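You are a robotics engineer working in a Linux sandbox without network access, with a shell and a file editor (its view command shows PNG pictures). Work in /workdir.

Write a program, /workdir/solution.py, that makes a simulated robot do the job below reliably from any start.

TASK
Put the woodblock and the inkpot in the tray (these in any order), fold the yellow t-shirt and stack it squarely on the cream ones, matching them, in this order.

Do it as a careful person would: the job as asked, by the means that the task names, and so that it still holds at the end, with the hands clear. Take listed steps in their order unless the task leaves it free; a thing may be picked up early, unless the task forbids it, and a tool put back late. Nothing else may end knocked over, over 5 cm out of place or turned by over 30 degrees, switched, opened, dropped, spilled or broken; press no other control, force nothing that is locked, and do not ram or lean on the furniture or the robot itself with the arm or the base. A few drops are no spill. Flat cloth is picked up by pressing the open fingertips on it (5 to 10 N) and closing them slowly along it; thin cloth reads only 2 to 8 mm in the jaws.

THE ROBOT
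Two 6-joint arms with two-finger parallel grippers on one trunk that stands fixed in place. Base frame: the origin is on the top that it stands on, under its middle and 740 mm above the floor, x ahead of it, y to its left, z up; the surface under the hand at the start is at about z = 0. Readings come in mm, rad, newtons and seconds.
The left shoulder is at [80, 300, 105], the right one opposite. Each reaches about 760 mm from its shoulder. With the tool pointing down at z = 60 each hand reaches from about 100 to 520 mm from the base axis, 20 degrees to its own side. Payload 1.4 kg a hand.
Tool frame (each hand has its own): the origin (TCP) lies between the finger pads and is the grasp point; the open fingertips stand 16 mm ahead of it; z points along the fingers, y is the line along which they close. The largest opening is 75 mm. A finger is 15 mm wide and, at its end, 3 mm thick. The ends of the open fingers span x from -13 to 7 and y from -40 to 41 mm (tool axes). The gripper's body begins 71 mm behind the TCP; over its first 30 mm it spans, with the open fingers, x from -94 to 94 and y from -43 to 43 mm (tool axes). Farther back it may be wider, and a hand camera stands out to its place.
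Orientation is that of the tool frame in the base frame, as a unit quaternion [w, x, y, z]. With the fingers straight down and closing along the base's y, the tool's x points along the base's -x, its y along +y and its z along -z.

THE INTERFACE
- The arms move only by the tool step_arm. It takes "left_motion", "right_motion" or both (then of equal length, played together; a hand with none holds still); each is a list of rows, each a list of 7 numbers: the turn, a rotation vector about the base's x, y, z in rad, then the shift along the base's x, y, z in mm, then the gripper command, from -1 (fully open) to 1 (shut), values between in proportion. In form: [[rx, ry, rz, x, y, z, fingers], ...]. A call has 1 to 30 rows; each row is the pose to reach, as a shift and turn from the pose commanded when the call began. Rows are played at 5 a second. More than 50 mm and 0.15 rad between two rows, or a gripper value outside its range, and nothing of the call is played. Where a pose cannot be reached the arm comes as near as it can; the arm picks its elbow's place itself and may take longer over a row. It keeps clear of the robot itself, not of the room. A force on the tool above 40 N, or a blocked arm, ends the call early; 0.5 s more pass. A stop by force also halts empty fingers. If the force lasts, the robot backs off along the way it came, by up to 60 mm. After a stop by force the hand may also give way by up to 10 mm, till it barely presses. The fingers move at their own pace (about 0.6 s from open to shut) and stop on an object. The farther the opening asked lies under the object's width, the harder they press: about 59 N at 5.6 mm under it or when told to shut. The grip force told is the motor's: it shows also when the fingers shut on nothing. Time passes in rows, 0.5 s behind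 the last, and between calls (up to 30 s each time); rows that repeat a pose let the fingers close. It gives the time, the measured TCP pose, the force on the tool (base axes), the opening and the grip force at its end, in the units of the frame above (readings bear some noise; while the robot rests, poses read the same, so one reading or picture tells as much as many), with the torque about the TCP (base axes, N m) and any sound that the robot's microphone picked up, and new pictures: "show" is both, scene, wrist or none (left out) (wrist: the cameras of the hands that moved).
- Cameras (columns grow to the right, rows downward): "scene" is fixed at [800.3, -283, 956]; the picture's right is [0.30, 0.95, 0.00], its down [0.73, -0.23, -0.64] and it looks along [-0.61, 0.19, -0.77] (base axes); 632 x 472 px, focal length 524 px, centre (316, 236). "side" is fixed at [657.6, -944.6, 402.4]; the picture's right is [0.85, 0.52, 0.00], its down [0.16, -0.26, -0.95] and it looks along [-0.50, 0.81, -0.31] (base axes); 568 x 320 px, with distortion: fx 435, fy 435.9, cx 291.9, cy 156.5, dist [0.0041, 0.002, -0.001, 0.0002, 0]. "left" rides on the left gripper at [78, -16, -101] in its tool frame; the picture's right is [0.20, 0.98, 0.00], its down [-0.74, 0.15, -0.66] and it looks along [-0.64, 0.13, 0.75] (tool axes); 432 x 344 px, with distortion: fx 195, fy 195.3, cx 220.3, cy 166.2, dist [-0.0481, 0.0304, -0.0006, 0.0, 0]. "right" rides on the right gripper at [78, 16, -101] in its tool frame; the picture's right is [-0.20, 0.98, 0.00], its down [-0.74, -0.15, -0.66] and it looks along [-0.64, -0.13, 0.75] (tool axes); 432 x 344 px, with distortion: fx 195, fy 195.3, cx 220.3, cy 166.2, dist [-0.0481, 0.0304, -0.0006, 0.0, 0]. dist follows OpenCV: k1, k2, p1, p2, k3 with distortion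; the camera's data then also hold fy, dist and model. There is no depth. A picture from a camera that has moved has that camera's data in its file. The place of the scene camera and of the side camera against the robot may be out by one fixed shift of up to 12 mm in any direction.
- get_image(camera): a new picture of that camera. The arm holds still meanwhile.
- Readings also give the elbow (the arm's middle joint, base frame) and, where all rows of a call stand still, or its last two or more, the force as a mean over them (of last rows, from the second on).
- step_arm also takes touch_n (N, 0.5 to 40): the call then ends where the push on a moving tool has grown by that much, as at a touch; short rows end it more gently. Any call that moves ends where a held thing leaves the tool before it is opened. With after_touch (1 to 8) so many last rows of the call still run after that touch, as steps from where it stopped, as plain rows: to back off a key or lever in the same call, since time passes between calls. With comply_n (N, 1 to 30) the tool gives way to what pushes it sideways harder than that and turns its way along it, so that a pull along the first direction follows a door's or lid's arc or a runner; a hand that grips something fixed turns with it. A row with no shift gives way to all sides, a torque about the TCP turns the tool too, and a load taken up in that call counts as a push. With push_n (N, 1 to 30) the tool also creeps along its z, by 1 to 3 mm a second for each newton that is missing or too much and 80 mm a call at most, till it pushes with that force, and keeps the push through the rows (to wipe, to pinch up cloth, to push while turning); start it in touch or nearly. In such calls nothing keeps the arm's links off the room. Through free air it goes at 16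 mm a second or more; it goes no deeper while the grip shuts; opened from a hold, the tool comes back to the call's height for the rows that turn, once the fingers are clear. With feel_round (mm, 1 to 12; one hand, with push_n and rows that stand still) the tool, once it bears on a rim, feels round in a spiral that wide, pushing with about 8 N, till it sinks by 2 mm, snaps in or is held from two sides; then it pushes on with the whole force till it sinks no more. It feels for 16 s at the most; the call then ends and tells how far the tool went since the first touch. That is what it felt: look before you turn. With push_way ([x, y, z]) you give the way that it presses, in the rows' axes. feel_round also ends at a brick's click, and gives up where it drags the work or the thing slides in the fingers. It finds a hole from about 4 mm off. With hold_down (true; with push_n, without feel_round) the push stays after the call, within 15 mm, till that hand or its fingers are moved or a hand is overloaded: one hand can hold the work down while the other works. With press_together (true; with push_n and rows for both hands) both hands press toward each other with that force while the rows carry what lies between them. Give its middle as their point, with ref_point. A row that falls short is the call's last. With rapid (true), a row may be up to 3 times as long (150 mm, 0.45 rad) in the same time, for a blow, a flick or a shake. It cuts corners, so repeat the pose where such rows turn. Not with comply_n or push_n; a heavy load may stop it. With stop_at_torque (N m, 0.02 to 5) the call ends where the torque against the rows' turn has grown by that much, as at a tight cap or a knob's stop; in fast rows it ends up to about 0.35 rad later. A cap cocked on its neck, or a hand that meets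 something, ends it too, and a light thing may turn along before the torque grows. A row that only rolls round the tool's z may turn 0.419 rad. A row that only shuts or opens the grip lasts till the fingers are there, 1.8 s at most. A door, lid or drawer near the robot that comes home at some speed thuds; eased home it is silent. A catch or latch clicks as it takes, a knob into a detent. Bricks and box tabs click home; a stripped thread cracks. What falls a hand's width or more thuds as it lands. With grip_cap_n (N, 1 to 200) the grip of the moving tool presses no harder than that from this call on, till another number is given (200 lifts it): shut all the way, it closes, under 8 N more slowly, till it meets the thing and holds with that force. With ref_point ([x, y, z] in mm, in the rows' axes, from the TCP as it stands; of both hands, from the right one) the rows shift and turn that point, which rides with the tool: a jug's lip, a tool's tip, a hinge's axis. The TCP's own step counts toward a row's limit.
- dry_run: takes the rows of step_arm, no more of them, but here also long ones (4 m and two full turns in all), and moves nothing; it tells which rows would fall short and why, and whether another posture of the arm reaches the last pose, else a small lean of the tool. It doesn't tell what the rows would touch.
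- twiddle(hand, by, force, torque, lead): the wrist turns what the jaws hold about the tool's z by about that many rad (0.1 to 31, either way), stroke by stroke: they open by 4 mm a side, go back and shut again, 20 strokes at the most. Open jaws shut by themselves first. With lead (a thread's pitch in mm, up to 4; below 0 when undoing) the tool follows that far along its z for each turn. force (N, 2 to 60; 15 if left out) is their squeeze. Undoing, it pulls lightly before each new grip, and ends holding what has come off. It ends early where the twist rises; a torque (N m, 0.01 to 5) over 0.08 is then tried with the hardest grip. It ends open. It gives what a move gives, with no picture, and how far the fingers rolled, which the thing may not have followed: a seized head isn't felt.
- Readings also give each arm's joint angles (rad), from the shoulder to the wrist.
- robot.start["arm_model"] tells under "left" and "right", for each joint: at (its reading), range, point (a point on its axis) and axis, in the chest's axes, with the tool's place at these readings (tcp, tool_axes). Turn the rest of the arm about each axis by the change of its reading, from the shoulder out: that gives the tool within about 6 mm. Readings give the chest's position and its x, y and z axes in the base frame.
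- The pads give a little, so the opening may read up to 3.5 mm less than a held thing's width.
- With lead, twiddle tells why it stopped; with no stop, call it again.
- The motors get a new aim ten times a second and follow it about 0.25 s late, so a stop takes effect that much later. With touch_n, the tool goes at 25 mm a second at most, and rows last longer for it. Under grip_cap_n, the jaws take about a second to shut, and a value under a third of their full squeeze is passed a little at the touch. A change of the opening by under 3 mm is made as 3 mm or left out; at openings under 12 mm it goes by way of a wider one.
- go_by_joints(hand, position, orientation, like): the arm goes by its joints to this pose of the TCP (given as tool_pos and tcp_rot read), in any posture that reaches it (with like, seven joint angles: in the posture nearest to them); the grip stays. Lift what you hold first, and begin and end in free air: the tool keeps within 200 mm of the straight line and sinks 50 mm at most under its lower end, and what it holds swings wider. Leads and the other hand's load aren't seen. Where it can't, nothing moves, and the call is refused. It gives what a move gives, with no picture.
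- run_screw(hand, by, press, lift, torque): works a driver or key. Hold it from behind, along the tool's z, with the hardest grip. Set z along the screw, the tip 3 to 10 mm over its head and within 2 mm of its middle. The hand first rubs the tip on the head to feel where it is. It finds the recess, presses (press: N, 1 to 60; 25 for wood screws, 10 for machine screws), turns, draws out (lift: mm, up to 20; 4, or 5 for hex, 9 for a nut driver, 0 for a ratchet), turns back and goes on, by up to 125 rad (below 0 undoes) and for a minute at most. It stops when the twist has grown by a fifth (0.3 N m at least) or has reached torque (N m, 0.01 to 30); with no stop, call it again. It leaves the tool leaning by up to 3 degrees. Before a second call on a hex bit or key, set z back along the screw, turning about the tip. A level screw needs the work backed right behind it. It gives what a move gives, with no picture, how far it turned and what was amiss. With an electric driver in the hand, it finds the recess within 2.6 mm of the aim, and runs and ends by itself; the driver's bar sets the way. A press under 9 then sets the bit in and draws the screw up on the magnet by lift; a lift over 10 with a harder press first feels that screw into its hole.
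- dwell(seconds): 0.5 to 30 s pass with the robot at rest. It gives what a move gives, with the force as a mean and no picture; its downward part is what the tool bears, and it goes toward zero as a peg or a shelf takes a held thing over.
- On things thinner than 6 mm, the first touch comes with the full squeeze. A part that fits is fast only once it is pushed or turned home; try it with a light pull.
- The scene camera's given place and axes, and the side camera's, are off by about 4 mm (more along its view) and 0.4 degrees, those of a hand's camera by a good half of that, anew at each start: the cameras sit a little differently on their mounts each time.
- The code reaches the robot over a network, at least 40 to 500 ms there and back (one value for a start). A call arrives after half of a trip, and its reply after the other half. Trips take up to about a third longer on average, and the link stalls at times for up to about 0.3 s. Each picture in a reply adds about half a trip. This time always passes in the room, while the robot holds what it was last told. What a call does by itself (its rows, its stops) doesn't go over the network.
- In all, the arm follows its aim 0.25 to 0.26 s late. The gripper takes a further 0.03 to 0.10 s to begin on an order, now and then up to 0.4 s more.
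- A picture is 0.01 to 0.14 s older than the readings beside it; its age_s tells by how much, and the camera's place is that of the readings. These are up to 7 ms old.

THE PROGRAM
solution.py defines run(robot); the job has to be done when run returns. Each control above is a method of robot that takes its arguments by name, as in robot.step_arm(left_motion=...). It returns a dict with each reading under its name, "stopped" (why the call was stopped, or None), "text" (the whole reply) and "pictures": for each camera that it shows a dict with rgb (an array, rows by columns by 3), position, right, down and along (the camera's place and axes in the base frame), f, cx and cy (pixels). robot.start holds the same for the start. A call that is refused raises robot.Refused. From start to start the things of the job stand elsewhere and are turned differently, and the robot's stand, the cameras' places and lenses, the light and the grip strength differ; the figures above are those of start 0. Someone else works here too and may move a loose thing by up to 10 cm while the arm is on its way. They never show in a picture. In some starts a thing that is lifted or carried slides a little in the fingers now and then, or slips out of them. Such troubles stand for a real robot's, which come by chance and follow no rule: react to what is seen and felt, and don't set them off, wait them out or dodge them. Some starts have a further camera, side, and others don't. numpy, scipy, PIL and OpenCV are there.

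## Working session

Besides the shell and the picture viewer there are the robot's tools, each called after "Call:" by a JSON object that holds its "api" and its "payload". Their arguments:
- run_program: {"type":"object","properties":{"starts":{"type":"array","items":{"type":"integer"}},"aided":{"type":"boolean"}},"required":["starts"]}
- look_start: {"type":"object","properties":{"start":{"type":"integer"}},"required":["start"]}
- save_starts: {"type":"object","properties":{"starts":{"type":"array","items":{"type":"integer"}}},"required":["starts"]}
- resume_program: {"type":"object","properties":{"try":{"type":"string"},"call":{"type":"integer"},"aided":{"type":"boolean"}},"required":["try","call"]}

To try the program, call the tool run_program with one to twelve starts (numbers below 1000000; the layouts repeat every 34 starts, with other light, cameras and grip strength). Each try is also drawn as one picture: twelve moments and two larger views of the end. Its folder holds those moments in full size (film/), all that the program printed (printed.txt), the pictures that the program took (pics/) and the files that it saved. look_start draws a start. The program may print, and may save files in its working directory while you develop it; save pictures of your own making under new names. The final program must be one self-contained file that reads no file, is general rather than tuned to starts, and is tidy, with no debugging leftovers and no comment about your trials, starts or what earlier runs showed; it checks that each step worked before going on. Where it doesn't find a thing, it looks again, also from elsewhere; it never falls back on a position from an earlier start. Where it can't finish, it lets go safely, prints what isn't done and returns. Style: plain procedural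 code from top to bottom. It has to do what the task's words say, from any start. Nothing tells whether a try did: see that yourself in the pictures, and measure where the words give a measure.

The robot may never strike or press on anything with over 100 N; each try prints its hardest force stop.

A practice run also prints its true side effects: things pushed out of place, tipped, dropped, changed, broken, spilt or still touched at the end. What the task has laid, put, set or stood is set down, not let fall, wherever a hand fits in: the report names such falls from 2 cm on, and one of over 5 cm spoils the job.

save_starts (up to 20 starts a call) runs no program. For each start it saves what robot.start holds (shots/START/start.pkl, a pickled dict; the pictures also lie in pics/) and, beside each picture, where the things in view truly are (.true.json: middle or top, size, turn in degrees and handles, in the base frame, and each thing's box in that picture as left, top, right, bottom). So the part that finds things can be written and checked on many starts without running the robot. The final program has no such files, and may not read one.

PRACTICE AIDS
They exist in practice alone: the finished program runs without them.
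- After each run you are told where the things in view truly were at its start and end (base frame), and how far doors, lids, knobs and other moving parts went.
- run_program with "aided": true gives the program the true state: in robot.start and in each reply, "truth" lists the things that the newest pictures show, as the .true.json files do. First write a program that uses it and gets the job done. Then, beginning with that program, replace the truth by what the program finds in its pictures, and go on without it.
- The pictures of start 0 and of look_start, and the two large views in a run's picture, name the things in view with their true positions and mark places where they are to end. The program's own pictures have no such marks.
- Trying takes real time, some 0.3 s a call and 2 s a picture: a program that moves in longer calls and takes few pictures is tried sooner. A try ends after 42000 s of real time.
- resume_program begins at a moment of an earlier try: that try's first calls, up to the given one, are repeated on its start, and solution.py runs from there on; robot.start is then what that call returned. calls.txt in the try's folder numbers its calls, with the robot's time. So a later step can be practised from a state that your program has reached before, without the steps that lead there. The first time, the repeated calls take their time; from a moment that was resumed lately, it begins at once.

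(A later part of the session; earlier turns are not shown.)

View /workdir/pics/m1.png

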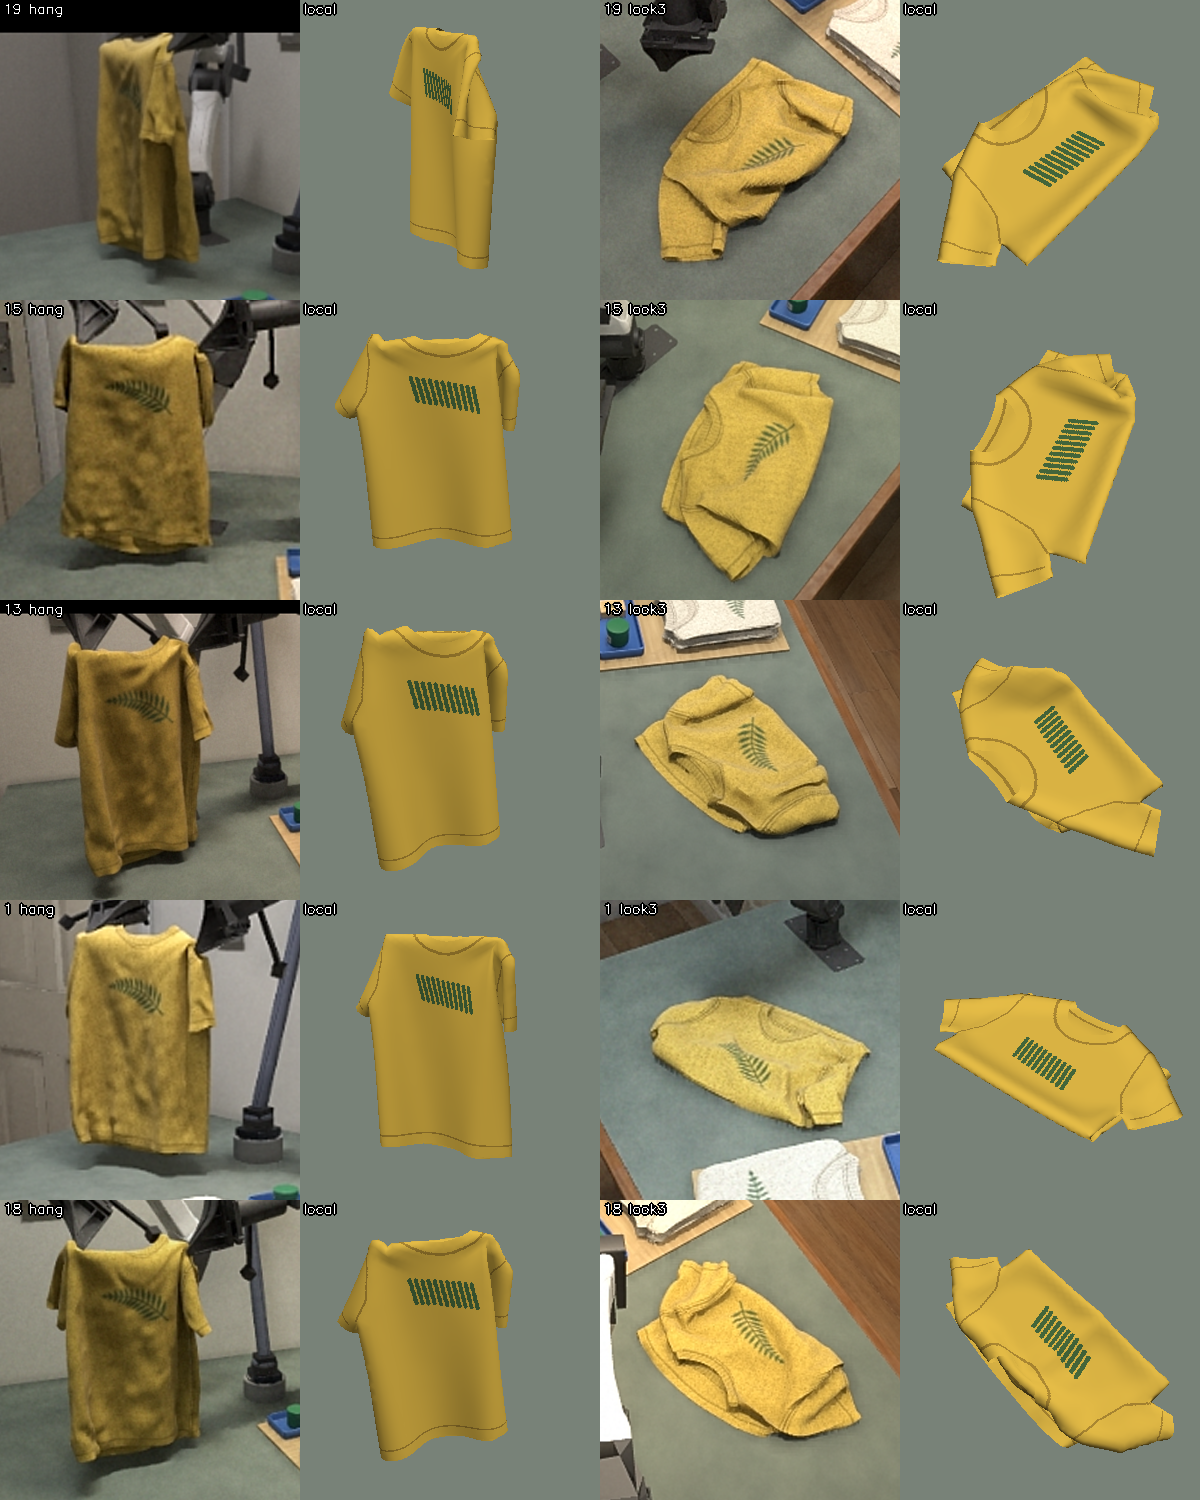

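```bash
cd /workdir; ls; ls src dev; wc -l src/* dev/*.py
```

```text
dev
pics
runs
shots
solution.py
src
start0
truths.txt
dev:
cloth.py
ctx.py
fake.py
jit.py
kin.py
lab.py
lib0.py
lib1.py
mont.py
p1.py
p2.py
probe006.py
replay.py
sim.py
t1.py
t2.py
t3.py
t4.py
t5.py
two.sh
util.py

src:
a_arms.py
b_eyes.py
c_hands.py
p_probe.py
   265 src/a_arms.py
   158 src/b_eyes.py
    52 src/c_hands.py
   157 src/p_probe.py
   218 dev/cloth.py
    14 dev/ctx.py
    43 dev/fake.py
   183 dev/jit.py
    26 dev/kin.py
    84 dev/lab.py
    60 dev/lib0.py
   105 dev/lib1.py
    17 dev/mont.py
    21 dev/p1.py
    52 dev/p2.py
   632 dev/probe006.py
    33 dev/replay.py
   131 dev/sim.py
    11 dev/t1.py
    12 dev/t2.py
    12 dev/t3.py
    22 dev/t4.py
    18 dev/t5.py
    37 dev/util.py
  2363 total
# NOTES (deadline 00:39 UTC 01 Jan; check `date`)
## Simulator cost
- run_program: 12 starts run in PARALLEL, ~50 real s per sim s (30 alone); cloth at rest ~6. push_n pinches are very slow (4-13 sim s). Reply is ~1000 tokens/start + prints -> print little, log to log.pkl.
- A row out of reach ends the call with stopped=None (text has 'out of reach'); own IK in dev/kin.py matches readings.
- "arm would meet the robot's body" when right TCP is within ~150 mm of its base (60,-300).
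## Layouts (34, shots/N has start.pkl + truth; truths.txt)
- heap has the same shape in all layouts (shift + yaw 142..177 of centre->neck). Heap frame u->neck: sleeve C corner (78,-98), other C corner (118,-27), sleeve D corner (-94,79); truth own C (72,-84), D (-72,61).
- table front edge x=480..580, right edge y=-770..-420; board right edge y=-162..+255 (mostly ~-110), pile y=-27..376, collar of the pile toward the robot. Arm plate x<100,y -400..-200.
- left arm pinch reach r<=640 from (60,300) (tilt<=35-40, camera low), tool-down reach 468.
## Shirt: two-layer tube, body ~325 wide x ~440, sleeves droop, span ~500, fern on front. Target 189x229.
- run 004: right drags C to the left arm, left pinches C, right pinches D, lift+stretch (span 450-490), drag toward robot -> nearly flat, FRONT UP, collar (100 mm) flopped under, sleeve C often twisted. Hanging, front faces +x.
## Files: dev/kin.py (ik/fk), dev/lib1.py (motion lib), dev/util.py (proj, topview, log, pics), dev/mont.py, dev/fake.py
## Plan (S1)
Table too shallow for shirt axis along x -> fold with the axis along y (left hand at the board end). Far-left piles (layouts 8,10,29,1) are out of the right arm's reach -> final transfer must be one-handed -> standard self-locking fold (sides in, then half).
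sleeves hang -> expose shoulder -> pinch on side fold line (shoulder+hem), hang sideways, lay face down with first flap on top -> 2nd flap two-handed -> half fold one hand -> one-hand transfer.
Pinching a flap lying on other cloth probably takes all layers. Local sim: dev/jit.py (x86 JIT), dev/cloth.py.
## Context 2: use 23:42 UTC 31 Dec as the hard deadline.
P8 (primary): A drag C, B sleeve hang+lay, mid-pinch half fold (2 hands, lay away from robot, chest up), pinch on side fold line (collar end + fold end), Z-lay on the pile.
```

```bash
cd /workdir; cat src/a_arms.py
```

```text
import cv2
import numpy as np
from scipy.spatial.transform import Rotation

# Lengths are in mm and angles in degrees, in the base frame.
HANDS = ("left", "right")
OTHER = {"left": "right", "right": "left"}
BASE = {"left": np.array([60.0, 300.0, 0.0]), "right": np.array([60.0, -300.0, 0.0])}
DOWN = np.diag([-1.0, 1.0, -1.0])
TIP = 16.0
UPPER_ARM, FOREARM, WRIST, KNEE = 264.0, 252.3, 74.1, 0.24
WRIST_TO_TIP = np.array([44.0, 0.0, 166.3 + TIP])
LIMITS = np.array([[-2.58, 2.58], [-1.536, 2.059], [0.035, 3.054],
                   [-1.536, 1.536], [-1.536, 1.536], [-2.059, 2.059]])
# Balls that cover a hand (tool axes, from the fingertips) and their radii; the arm's balls follow.
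HAND_BALLS = np.array([[-3, 0, -18], [-24, 0, -56], [-20, -30, -98], [-20, 30, -98], [-68, -30, -98], [-68, 30, -98],
                       [-44, 0, -145], [-44, 0, -185], [80, 0, -120], [25, 0, -137]], float)
RADII = np.array([18, 34, 30, 30, 30, 30, 36, 42, 22, 16, 42, 44, 36, 36, 44, 50, 36, 36, 46], float)
LEANS, SWAYS = np.arange(-45.0, 106.0, 5.0), np.arange(-75.0, 76.0, 5.0)

now = {}


class Trouble(Exception):
    """A step has failed in a way that trying again has not mended."""


# ---------------------------------------------------------------- geometry

def wrap(angle):
    return (angle + 180.0) % 360.0 - 180.0


def unit(heading):
    return np.array([np.cos(np.radians(heading)), np.sin(np.radians(heading))])


def heading_of(vector):
    return np.degrees(np.arctan2(vector[1], vector[0]))


def placed(frame, along, across):
    """The point so far along a frame's axis and so far to its left; a frame is (x, y, heading)."""
    return np.asarray(frame[:2]) + along * unit(frame[2]) + across * unit(frame[2] + 90)


def in_frame(frame, points):
    return (np.asarray(points)[..., :2] - frame[:2]) @ np.array([unit(frame[2]), unit(frame[2] + 90)]).T


def radial(hand, point):
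    return heading_of(np.asarray(point[:2]) - BASE[hand][:2])


def attitude(yaw, lean, sway):
    """Tool axes. The fingers close along yaw + 90, lean toward yaw and sway toward yaw + 90."""
    lean, sway = np.broadcast_arrays(np.radians(lean), np.radians(sway))
    tilt = Rotation.from_rotvec(np.stack([sway, -lean, 0 * lean], -1).reshape(-1, 3)).as_matrix()
    turn = Rotation.from_rotvec([0, 0, np.radians(yaw)]).as_matrix()
    return (turn @ tilt @ DOWN).reshape(lean.shape + (3, 3))


# ---------------------------------------------------------------- the arms

def tool_axes(hand):
    return Rotation.from_quat(np.roll(now[hand + "_tcp_rot"], -1)).as_matrix()


def tip_of(hand):
    return np.array(now[hand + "_tool_pos"]) + TIP * tool_axes(hand)[:, 2]


def attitude_of(hand):
    """Yaw, lean and sway of a hand as it stands."""
    axes = tool_axes(hand)
    pivot = np.cross([0, 0, -1], axes[:, 2])
    tilt = pivot * np.arccos(np.clip(-axes[2, 2], -1, 1)) / max(np.linalg.norm(pivot), 1e-9)
    yaw = heading_of(-Rotation.from_rotvec(-tilt).apply(axes[:, 0]))
    yaw = radial(hand, tip_of(hand)) + wrap(yaw - radial(hand, tip_of(hand)))
    return yaw, -np.degrees(tilt[:2] @ unit(yaw + 90)), np.degrees(tilt[:2] @ unit(yaw))


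def arm_shape(hand, tip, axes):
    """For fingertips at tip with any number of attitudes: the strain of each, and the arm's balls."""
    wrist = tip - axes @ WRIST_TO_TIP - BASE[hand]
    swing = np.arctan2(wrist[..., 1], wrist[..., 0])
    c, s = np.cos(swing)[..., None], np.sin(swing)[..., None]
    ahead, aside = c * axes[..., 0, :] + s * axes[..., 1, :], c * axes[..., 1, :] - s * axes[..., 0, :]
    pitch = np.arctan2(ahead[..., 2], axes[..., 2, 2])
    pitch = pitch + 2 * np.pi * (pitch < -1)
    r = np.hypot(wrist[..., 0], wrist[..., 1]) - 20 - WRIST * np.sin(pitch)
    z = wrist[..., 2] - 105 - WRIST * np.cos(pitch)
    span = np.hypot(r, z)
    bend = np.arccos(np.clip((span ** 2 - UPPER_ARM ** 2 - FOREARM ** 2) / (2 * UPPER_ARM * FOREARM), -1, 1))
    lift = np.arctan2(r, z) - np.arctan2(FOREARM * np.sin(bend), UPPER_ARM + FOREARM * np.cos(bend))
    joints = np.stack([swing, lift, bend + KNEE, pitch - lift - bend - KNEE, np.arcsin(np.clip(-aside[..., 2], -1, 1)),
                       np.arctan2(aside[..., 0], aside[..., 1])], -1)
    margin = np.minimum(joints - LIMITS[:, 0], LIMITS[:, 1] - joints).min(-1)
    elbow = UPPER_ARM * np.stack([np.sin(lift), np.cos(lift)], -1)
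    knee = elbow - 55 * np.stack([np.cos(lift + bend + KNEE), -np.sin(lift + bend + KNEE)], -1)
    end = np.stack([r, z], -1)
    motor = end + np.stack([WRIST * np.sin(pitch) - 64 * np.cos(pitch), WRIST * np.cos(pitch) + 64 * np.sin(pitch)], -1)
    links = np.stack([motor, end, (2 * end + knee) / 3, (end + 2 * knee) / 3, knee, elbow, elbow * 0.68, elbow * 0.36,
                      elbow * 0], -2) + [20, 105]
    links = np.stack([c * links[..., 0], s * links[..., 0], links[..., 1]], -1) + BASE[hand]
    balls = np.concatenate([tip + np.einsum("...ij,kj->...ki", axes, HAND_BALLS), links], -2)
    own = gap(balls[..., :10, :], RADII[:10], balls[..., -3:, :], RADII[-3:])
    pole = (np.hypot(balls[..., 0], balls[..., 1]) - RADII).min(-1) - 45
    floor = (balls[..., 2:, 2] - RADII[2:]).min(-1) - 45
    strain = (barrier(margin, 0.16, 0.03) + barrier(UPPER_ARM + FOREARM - span, 32, 6) + barrier(own, 45, 20)
              + barrier(pole, 20, 0) + barrier(floor, 15, -25))
    return strain, balls


def barrier(value, easy, hard):
    """A cost that is 0 from easy on, 1 at hard, and grows steeply beyond."""
    excess = np.maximum((easy - value) / (easy - hard), 0)
    return excess ** 2 + 10 * np.maximum(excess - 1, 0)


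def gap(balls, radii, others, other_radii):
    square = ((balls ** 2).sum(-1)[..., None] + (others ** 2).sum(-1)[..., None, :]
              - 2 * balls @ np.swapaxes(others, -1, -2))
    return (np.sqrt(np.maximum(square, 0)) - radii[:, None] - other_radii).min((-1, -2))


def crowding(balls, others):
    return barrier(gap(balls, RADII, others, RADII), 45, 12)


def balls_of(hand):
    return arm_shape(hand, tip_of(hand), tool_axes(hand))[1]


def grip_options(hand, point, yaws):
    """Level attitudes at a point for these (yaw, cost), the easiest first: (cost, yaw, lean, balls)."""
    leans = np.arange(-30.0, 46.0, 5.0)
    options = []
    for yaw, cost in yaws:
        costs = cost + (leans / 50) ** 2 + ((yaw - radial(hand, point)) / 150) ** 2
        for rise in (35, 0):
            strain, balls = arm_shape(hand, np.add(point, [0, 0, rise]), attitude(yaw, leans, 0))
            costs = costs + strain
        options += zip(costs, [yaw] * len(leans), leans, balls)
    return sorted(options, key=lambda option: option[0])[:80]


def yaws_for(hand, point, closing, slack):
    """The yaws that close the fingers along this heading, or within slack of it, each with its cost."""
    return [(radial(hand, point) + wrap(closing - 90 + half_turn + off - radial(hand, point)), (off / 25) ** 2)
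            for half_turn in (0, 180) for off in np.arange(-slack, slack + 1, 5)]


def best_grips(options):
    """Of each hand's options, those that are easiest together: their cost, the yaws and the leans."""
    lists = list(options.values())
    total = np.array([option[0] for option in lists[0]])
    if len(lists) == 2:
        first, second = (np.array([option[3] for option in each]) for each in lists)
        total = total[:, None] + [option[0] for option in lists[1]] + crowding(first[:, None], second)
    picks = {hand: options[hand][k] for hand, k in zip(options, np.unravel_index(total.argmin(), total.shape))}
    return total.min(), {hand: picks[hand][1] for hand in picks}, {hand: picks[hand][2] for hand in picks}


def easiest_leans(costs, first):
    """The smooth sequence of (lean, sway) from first on that has the least sum of the rows' costs."""
    total = costs[0] + ((LEANS[:, None] - first[0]) ** 2 + (SWAYS - first[1]) ** 2) / 150
    total[(abs(LEANS[:, None] - first[0]) > 18) | (abs(SWAYS - first[1]) > 18)] += 1e4
    steps = np.arange(-3, 4)
    effort = (steps[:, None] ** 2 + steps ** 2).ravel() / 12
    choices = []
    for cost in costs[1:]:
        near = np.lib.stride_tricks.sliding_window_view(np.pad(total, 3, constant_values=1e9), (7, 7))
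        near = near.reshape(total.shape + (49,)) + effort
        choices.append(near.argmin(-1))
        total = near.min(-1) + cost
    cells = [np.unravel_index(total.argmin(), total.shape)]
    for choice in reversed(choices):
        i, j = cells[-1]
        cells.append((i + choice[i, j] // 7 - 3, j + choice[i, j] % 7 - 3))
    return cells[::-1]


def sample_ways(ways, speed):
    """Rows (x, y, z, yaw, opening) through the waypoints, equally many for each hand."""
    rows = {hand: [np.array([*tip_of(hand), attitude_of(hand)[0], now["opening"][hand]])] for hand in ways}
    for k in range(max(len(way) for way in ways.values())):
        goals = {}
        for hand, way in ways.items():
            goals[hand] = rows[hand][-1].copy()
            given = way[min(k, len(way) - 1)]
            goals[hand][:len(given)] = given
        count = max(max(np.linalg.norm(goals[hand][:3] - rows[hand][-1][:3]) / (speed / 5),
                        abs(goals[hand][3] - rows[hand][-1][3]) / 15, 1) for hand in ways)
        for hand in ways:
            rows[hand] += list(np.linspace(rows[hand][-1], goals[hand], int(np.ceil(count - 0.2)) + 1)[1:])
    return {hand: np.array(rows[hand][1:]) for hand in ways}


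def plan(ways, speed, leans):
    """Rows (tip, axes, opening) for each hand, leant so as to reach and to keep clear of the other arm."""
    rows = sample_ways(ways, speed)
    spare = max([np.ceil(max(abs(attitude_of(hand)[1] - lean), abs(attitude_of(hand)[2])) / 15) - len(rows[hand])
                 for hand, lean in leans.items()] + [0])
    axes, costs, balls, chosen = {}, {}, {}, {}
    for hand in ways:
        rows[hand] = np.vstack([rows[hand][:1]] * int(spare) + [rows[hand]])
        wish = ((LEANS[:, None] - leans.get(hand, 0)) ** 2 + SWAYS ** 2) / 90 ** 2
        axes[hand] = [attitude(row[3], LEANS[:, None], SWAYS) for row in rows[hand]]
        strains, balls[hand] = zip(*[arm_shape(hand, row[:3], each) for row, each in zip(rows[hand], axes[hand])])
        costs[hand] = np.array(strains) + wish
        if hand in leans:
            costs[hand][-1] += 1e3 * (wish > 1e-6)
    count = len(rows[hand])
    taken = {hand: [balls_of(hand)] * count for hand in HANDS if hand not in ways}
    for hand in list(ways) * len(ways):
        crowd = [crowding(mine, others) for mine, others in zip(balls[hand], taken.get(OTHER[hand], []))]
        total = costs[hand] + (np.array(crowd) if crowd else 0)
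        chosen[hand] = easiest_leans(total, attitude_of(hand)[1:])
        taken[hand] = [each[cell] for each, cell in zip(balls[hand], chosen[hand])]
        now.setdefault("strain", {})[hand] = [round(float(each[cell]), 1) for each, cell in zip(total, chosen[hand])]
    return {hand: [(row[:3], each[cell], row[4]) for row, each, cell in zip(rows[hand], axes[hand], chosen[hand])]
            for hand in ways}


def play(rows, **options):
    """Runs rows (tip, axes, opening) as shifts from where the hands stand; tells whether they ran through."""
    count = len(next(iter(rows.values())))
    for first in range(0, count, 30):
        call = dict(options)
        if first + 30 < count:
            call.pop("show", None)
        for hand in rows:
            here, facing = np.array(now[hand + "_tool_pos"]), tool_axes(hand)
            motion = [[*Rotation.from_matrix(axes @ facing.T).as_rotvec(), *(tip - TIP * axes[:, 2] - here),
                       1 - opening / 37.5] for tip, axes, opening in rows[hand][first:first + 30]]
            call[hand + "_motion"] = np.array(motion).tolist()
            now["opening"][hand] = rows[hand][first:first + 30][-1][2]
        if "push_n" not in call and "touch_n" not in call:
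            call["rapid"] = True
        now.update(now["robot"].step_arm(**call))
        if now["stopped"] or "out of reach" in now["text"]:
            return False
    return True


def soften(rows):
    """The rows, with more put in wherever a turn between two of them would be too long for the arm."""
    last = {hand: (tip_of(hand), tool_axes(hand)) for hand in rows}
    result = {hand: [] for hand in rows}
    for step in zip(*rows.values()):
        turns = {hand: Rotation.from_matrix(row[1] @ last[hand][1].T).as_rotvec() for hand, row in zip(rows, step)}
        parts = 1 + int(max(np.linalg.norm(turn) for turn in turns.values()) / 0.44)
        for hand, (tip, axes, opening) in zip(rows, step):
            for share in np.arange(1, parts + 1) / parts:
                result[hand].append((last[hand][0] + share * (tip - last[hand][0]),
                                     Rotation.from_rotvec(share * turns[hand]).as_matrix() @ last[hand][1], opening))
            last[hand] = (tip, axes)
    return result


def move(ways, speed=350, leans=None, wait=0, **options):
    """Takes the fingertips through waypoints (x, y, z[, yaw[, opening]]); a hand in leans ends level with that lean."""
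    rows = soften(plan(ways, speed, leans or {}))
    return play({hand: rows[hand] + rows[hand][-1:] * wait for hand in rows}, **options)
```

```bash
cd /workdir; cat src/b_eyes.py src/c_hands.py
```

```text
# ---------------------------------------------------------------- seeing

CELL = 2.0
CORNER = np.array([0.0, -840.0])
GRID = np.stack(np.meshgrid(np.arange(0, 680, CELL), np.arange(-840, 760, CELL), indexing="ij"), -1)


def project(camera, points):
    """Pixels of points, and their depths."""
    rays = np.asarray(points, float) - camera["position"]
    depth = rays @ camera["along"]
    x, y = (rays @ camera[axis] / np.maximum(depth, 1.0) for axis in ("right", "down"))
    x, y = np.clip(x, -3, 3), np.clip(y, -3, 3)
    if camera.get("dist") is not None:
        k1, k2, p1, p2, k3 = camera["dist"]
        r = np.minimum(x * x + y * y, 3.0)
        scale = 1 + r * (k1 + r * (k2 + r * k3))
        x, y = (x * scale + 2 * p1 * x * y + p2 * (r + 2 * x * x), y * scale + p1 * (r + 2 * y * y) + 2 * p2 * x * y)
    return np.stack([camera["f"] * x + camera["cx"], camera.get("fy", camera["f"]) * y + camera["cy"]], -1), depth


def at_height(points, z):
    points = np.asarray(points, float)
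    return np.concatenate([points, np.broadcast_to(z, points.shape[:-1])[..., None]], -1)


def from_above(camera, image, z, grid=GRID):
    """An image of the camera's, drawn onto a level grid at height z; 0 where the camera does not look."""
    pixels = project(camera, at_height(grid, z))[0].astype(np.float32)
    return cv2.remap(image, pixels[..., 0], pixels[..., 1], cv2.INTER_LINEAR)


def read_map(image, points):
    """The values of a map at points on the table."""
    cells = ((np.asarray(points) - CORNER) / CELL).astype(np.float32)
    flat = cells.reshape(-1, 2)
    flat = np.pad(flat, ((0, -len(flat) % 256), (0, 0))).reshape(-1, 256, 2)
    values = cv2.remap(image.astype(np.float32), flat[..., 1], flat[..., 0], cv2.INTER_LINEAR)
    return values.ravel()[:cells.size // 2].reshape(cells.shape[:-1])


def shadow_of(camera, balls, margin):
    """The pixels that these balls of an arm cover."""
    mask = np.zeros(camera["rgb"].shape[:2], np.uint8)
    pixels, depths = project(camera, balls)
    for pixel, depth, radius in zip(pixels, depths, RADII):
        if depth > radius:
            cv2.circle(mask, tuple(pixel.astype(int)), int(camera["f"] * (radius + margin) / depth), 1, -1)
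    return mask > 0


def own_fingers(camera, hand):
    """The pixels of a hand's camera that show the hand itself."""
    mask = np.zeros(camera["rgb"].shape[:2], np.uint8)
    half = now[hand + "_grip_width"] / 2
    parts = [[(x, side * (half + y), z) for x, y, z in
              ((6, -1, 1), (6, 5, 1), (-13, -1, 1), (-13, 5, 1), (-80, -1, -80), (-80, 27, -80),
               (-2, -1, -80), (-2, 27, -75), (-2, 25, -62))] for side in (-1, 1)]
    parts.append([(x, y, z) for x in (-4, -90) for y in (-58, 58) for z in (-84, -150)])
    for part in parts:
        pixels = project(camera, tip_of(hand) + np.array(part) @ tool_axes(hand).T)[0]
        cv2.fillConvexPoly(mask, cv2.convexHull(pixels.astype(np.int32)), 1)
    return cv2.dilate(mask, np.ones((7, 7), np.uint8)) > 0


def look(name):
    """A picture with its colours as log ratios, and the pixels that the arms leave free."""
    pictures = now.get("pictures") or {}
    camera = dict(pictures[name] if name in pictures else now["robot"].get_image(camera=name)["pictures"][name])
    red, green, blue = np.moveaxis(np.log(cv2.GaussianBlur(camera["rgb"].astype(np.float32), (0, 0), 0.7) + 4), 2, 0)
    camera.update(warm=red - green, golden=green - blue, bright=green)
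    covered = [own_fingers(camera, hand) if hand == name else shadow_of(camera, balls_of(hand), 12) for hand in HANDS]
    camera["free"] = ~(covered[0] | covered[1])
    return camera


def yellow_in(camera):
    """+1 where a picture shows the yellow shirt, -1 where it shows something else, 0 where an arm is in the way."""
    score = np.clip(np.minimum(camera["golden"] - 0.48, camera["golden"] - 1.3 * camera["warm"] - 0.3) / 0.08, -1, 1)
    return np.where(camera["free"], score, np.maximum(score, 0)).astype(np.float32)


def outline_of(mask):
    """Points along the border of the largest patch of a map."""
    contours = cv2.findContours(mask.astype(np.uint8), cv2.RETR_EXTERNAL, cv2.CHAIN_APPROX_NONE)[0]
    return CORNER + CELL * max(contours, key=cv2.contourArea)[:, 0, ::-1] if contours else np.zeros((0, 2))


def shirt_map(camera, z):
    """The yellow shirt from above: +1 on it (its print too), -1 beside it, 0 where that is not seen."""
    seen = from_above(camera, yellow_in(camera), z)
    contours = cv2.findContours(cv2.morphologyEx((seen > 0.1).astype(np.uint8), cv2.MORPH_OPEN, np.ones((2, 2))),
                                cv2.RETR_EXTERNAL, cv2.CHAIN_APPROX_NONE)[0]
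    patch = np.zeros(seen.shape, np.uint8)
    for contour in contours:
        if cv2.contourArea(contour) * CELL ** 2 > 5000:
            cv2.drawContours(patch, [contour], -1, 1, -1)
    core, near = cv2.erode(patch, np.ones((3, 3))) > 0, cv2.dilate(patch, np.ones((5, 5))) > 0
    return np.where(core, 1, np.where(near, seen, -abs(seen))).astype(np.float32)


def distance_to_edge(shirt):
    """Signed distance to the shirt's edge, positive outside."""
    inside = (shirt > 0).astype(np.uint8)
    return CELL * (cv2.distanceTransform(1 - inside, cv2.DIST_L2, 5) - cv2.distanceTransform(inside, cv2.DIST_L2, 5)
                   + inside - 0.5)


def find_collar(shirt):
    """The misfit and the frame of the best match to the line of the shoulders: between the neck's points, down the body."""
    outline = outline_of(shirt > 0)
    if len(outline) < 100:
        return np.inf, None
    across = np.arange(-114.0, 115.0, 6.0)
    line = np.stack([np.interp(abs(across), [0, 25, 40, 54, 67, 100, 120], [13, 12, 8, 0, 10, 29, 40]), across], -1)
    weights = np.interp(abs(across), [70, 114], [1, 0.25])
    distance = distance_to_edge(shirt)

    def misfit(frames):
        along = np.stack([np.cos(np.radians(frames[:, 2:])), np.sin(np.radians(frames[:, 2:]))], -1)
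        points = frames[:, None, :2] + line[:, :1] * along + line[:, 1:] * along[..., ::-1] * [-1, 1]
        beyond, within = read_map(shirt, points - 9 * along), read_map(shirt, points + 12 * along)
        errors = np.where(abs(beyond) < 0.05, 3, np.minimum(abs(read_map(distance, points)), 9))
        return (errors + 4 * (beyond > 0.5) + 4 * (within < -0.5)) @ weights / weights.sum()

    chords = np.roll(outline, -20, 0) - np.roll(outline, 20, 0)
    frames = np.array([(*(point - 13 * unit(heading)), heading) for point, chord in zip(outline[::2], chords[::2])
                       for heading in heading_of(chord) + np.array([-98, -90, -82, 82, 90, 98])])
    nudges = np.stack(np.meshgrid(*[np.arange(-3, 4)] * 3), -1).reshape(-1, 3)
    frames = (frames[np.argsort(misfit(frames))[:5], None] + nudges * [1.3, 1.3, 1.3]).reshape(-1, 3)
    costs = misfit(frames)
    best = frames[costs.argmin()]
    return costs.min(), np.array([best[0], best[1], wrap(best[2])])


def edge_along(shirt, start, heading, length):
    """How far from start, going along heading, the shirt is first seen; nan where its edge is hidden."""
    steps = np.arange(0.0, length)
    values = read_map(shirt, start + steps[:, None] * unit(heading))
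    first = np.argmax(values > 0.1)
    return steps[first] - 0.5 if first > 4 and values[first - 4] < -0.3 else np.nan


def hand_offset(hand, shirt, z, guess):
    """How far from its place in the map the hand's own camera sees the shirt, close round the fingertips."""
    reach = np.arange(-110.0, 111.0, CELL)
    grid = tip_of(hand)[:2] + np.stack(np.meshgrid(reach, reach, indexing="ij"), -1)
    camera = look(hand)
    seen = from_above(camera, yellow_in(camera), z, grid) * np.exp(-(reach[:, None] ** 2 + reach ** 2) / (2 * 50 ** 2))
    shifts = np.arange(-34.0, 35.0, CELL)
    wide = np.arange(-144.0, 145.0, CELL)
    mapped = read_map(shirt, tip_of(hand)[:2] - guess + np.stack(np.meshgrid(wide, wide, indexing="ij"), -1))
    seen = seen.astype(np.float32)
    clash = (cv2.matchTemplate(abs(mapped), abs(seen), cv2.TM_CCORR) - cv2.matchTemplate(mapped, seen, cv2.TM_CCORR))
    clash = cv2.resize(clash + (shifts[:, None] ** 2 + shifts ** 2) * 0.15, None, fx=3, fy=3, interpolation=cv2.INTER_CUBIC)
    return guess - (shifts[0] + (np.array(np.unravel_index(clash.argmin(), clash.shape)) - 1) * CELL / 3)


# ---------------------------------------------------------------- moves of the hands

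TRAVEL = 140.0


def here(hand):
    return np.array([*tip_of(hand), attitude_of(hand)[0]])


def swing(hand, goal, yaw, opening):
    """Waypoints up to the height of travel and round the arm's base to goal."""
    start = here(hand)
    start[2] = max(start[2], TRAVEL)
    polar = [(np.linalg.norm(point[:2] - BASE[hand][:2]), radial(hand, point), point[2], roll - radial(hand, point))
             for point, roll in ((start, start[3]), (np.asarray(goal), yaw))]
    return [start] + [(*(BASE[hand][:2] + r * unit(heading)), z, heading + roll, opening)
                      for r, heading, z, roll in np.linspace(*polar, 4)[1:]]


def hidden_share(camera, balls, points):
    rays = points - camera["position"]
    rays /= np.linalg.norm(rays, axis=1, keepdims=True)
    centres = balls - camera["position"]
    return ((centres ** 2).sum(1) - (rays @ centres.T) ** 2 < (RADII + 15) ** 2).any(1).mean()


def clear_view(frame, length, width, hands=HANDS):
    """Takes the hands out of the scene camera's view of this rectangle, and returns its picture."""
    points = at_height([placed(frame, a * length, b * width) for a in np.linspace(-0.5, 0.5, 9)
                        for b in np.linspace(-0.5, 0.5, 9)], 20.0)
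    ways = {}
    for hand in hands:
        options = []
        for heading in range(-105, 61, 15) if hand == "right" else range(-30, 31, 15):
            for reach, z in ((220, 170), (380, 170)):
                tip = np.array([*(BASE[hand][:2] + reach * unit(heading)), z])
                strain, balls = arm_shape(hand, tip, attitude(heading, 10, 0))
                cost = (hidden_share(now["scene"], balls, points) + np.linalg.norm(tip - tip_of(hand)) / 8000
                        + strain / 10 + (abs(tip[1]) < 110))
                options.append((cost, heading, *tip))
        _, heading, *tip = min(options)
        ways[hand] = swing(hand, tip, heading, now["opening"][hand])
    move(ways, 600, show="both")
    return look("scene")


def let_go(hands, opening=40):
    """Opens the fingers where they are and draws them up."""
    play({hand: [(tip_of(hand) + [0, 0, rise], tool_axes(hand), opening) for rise in (0, 0, 12, 40)]
          for hand in hands})
```

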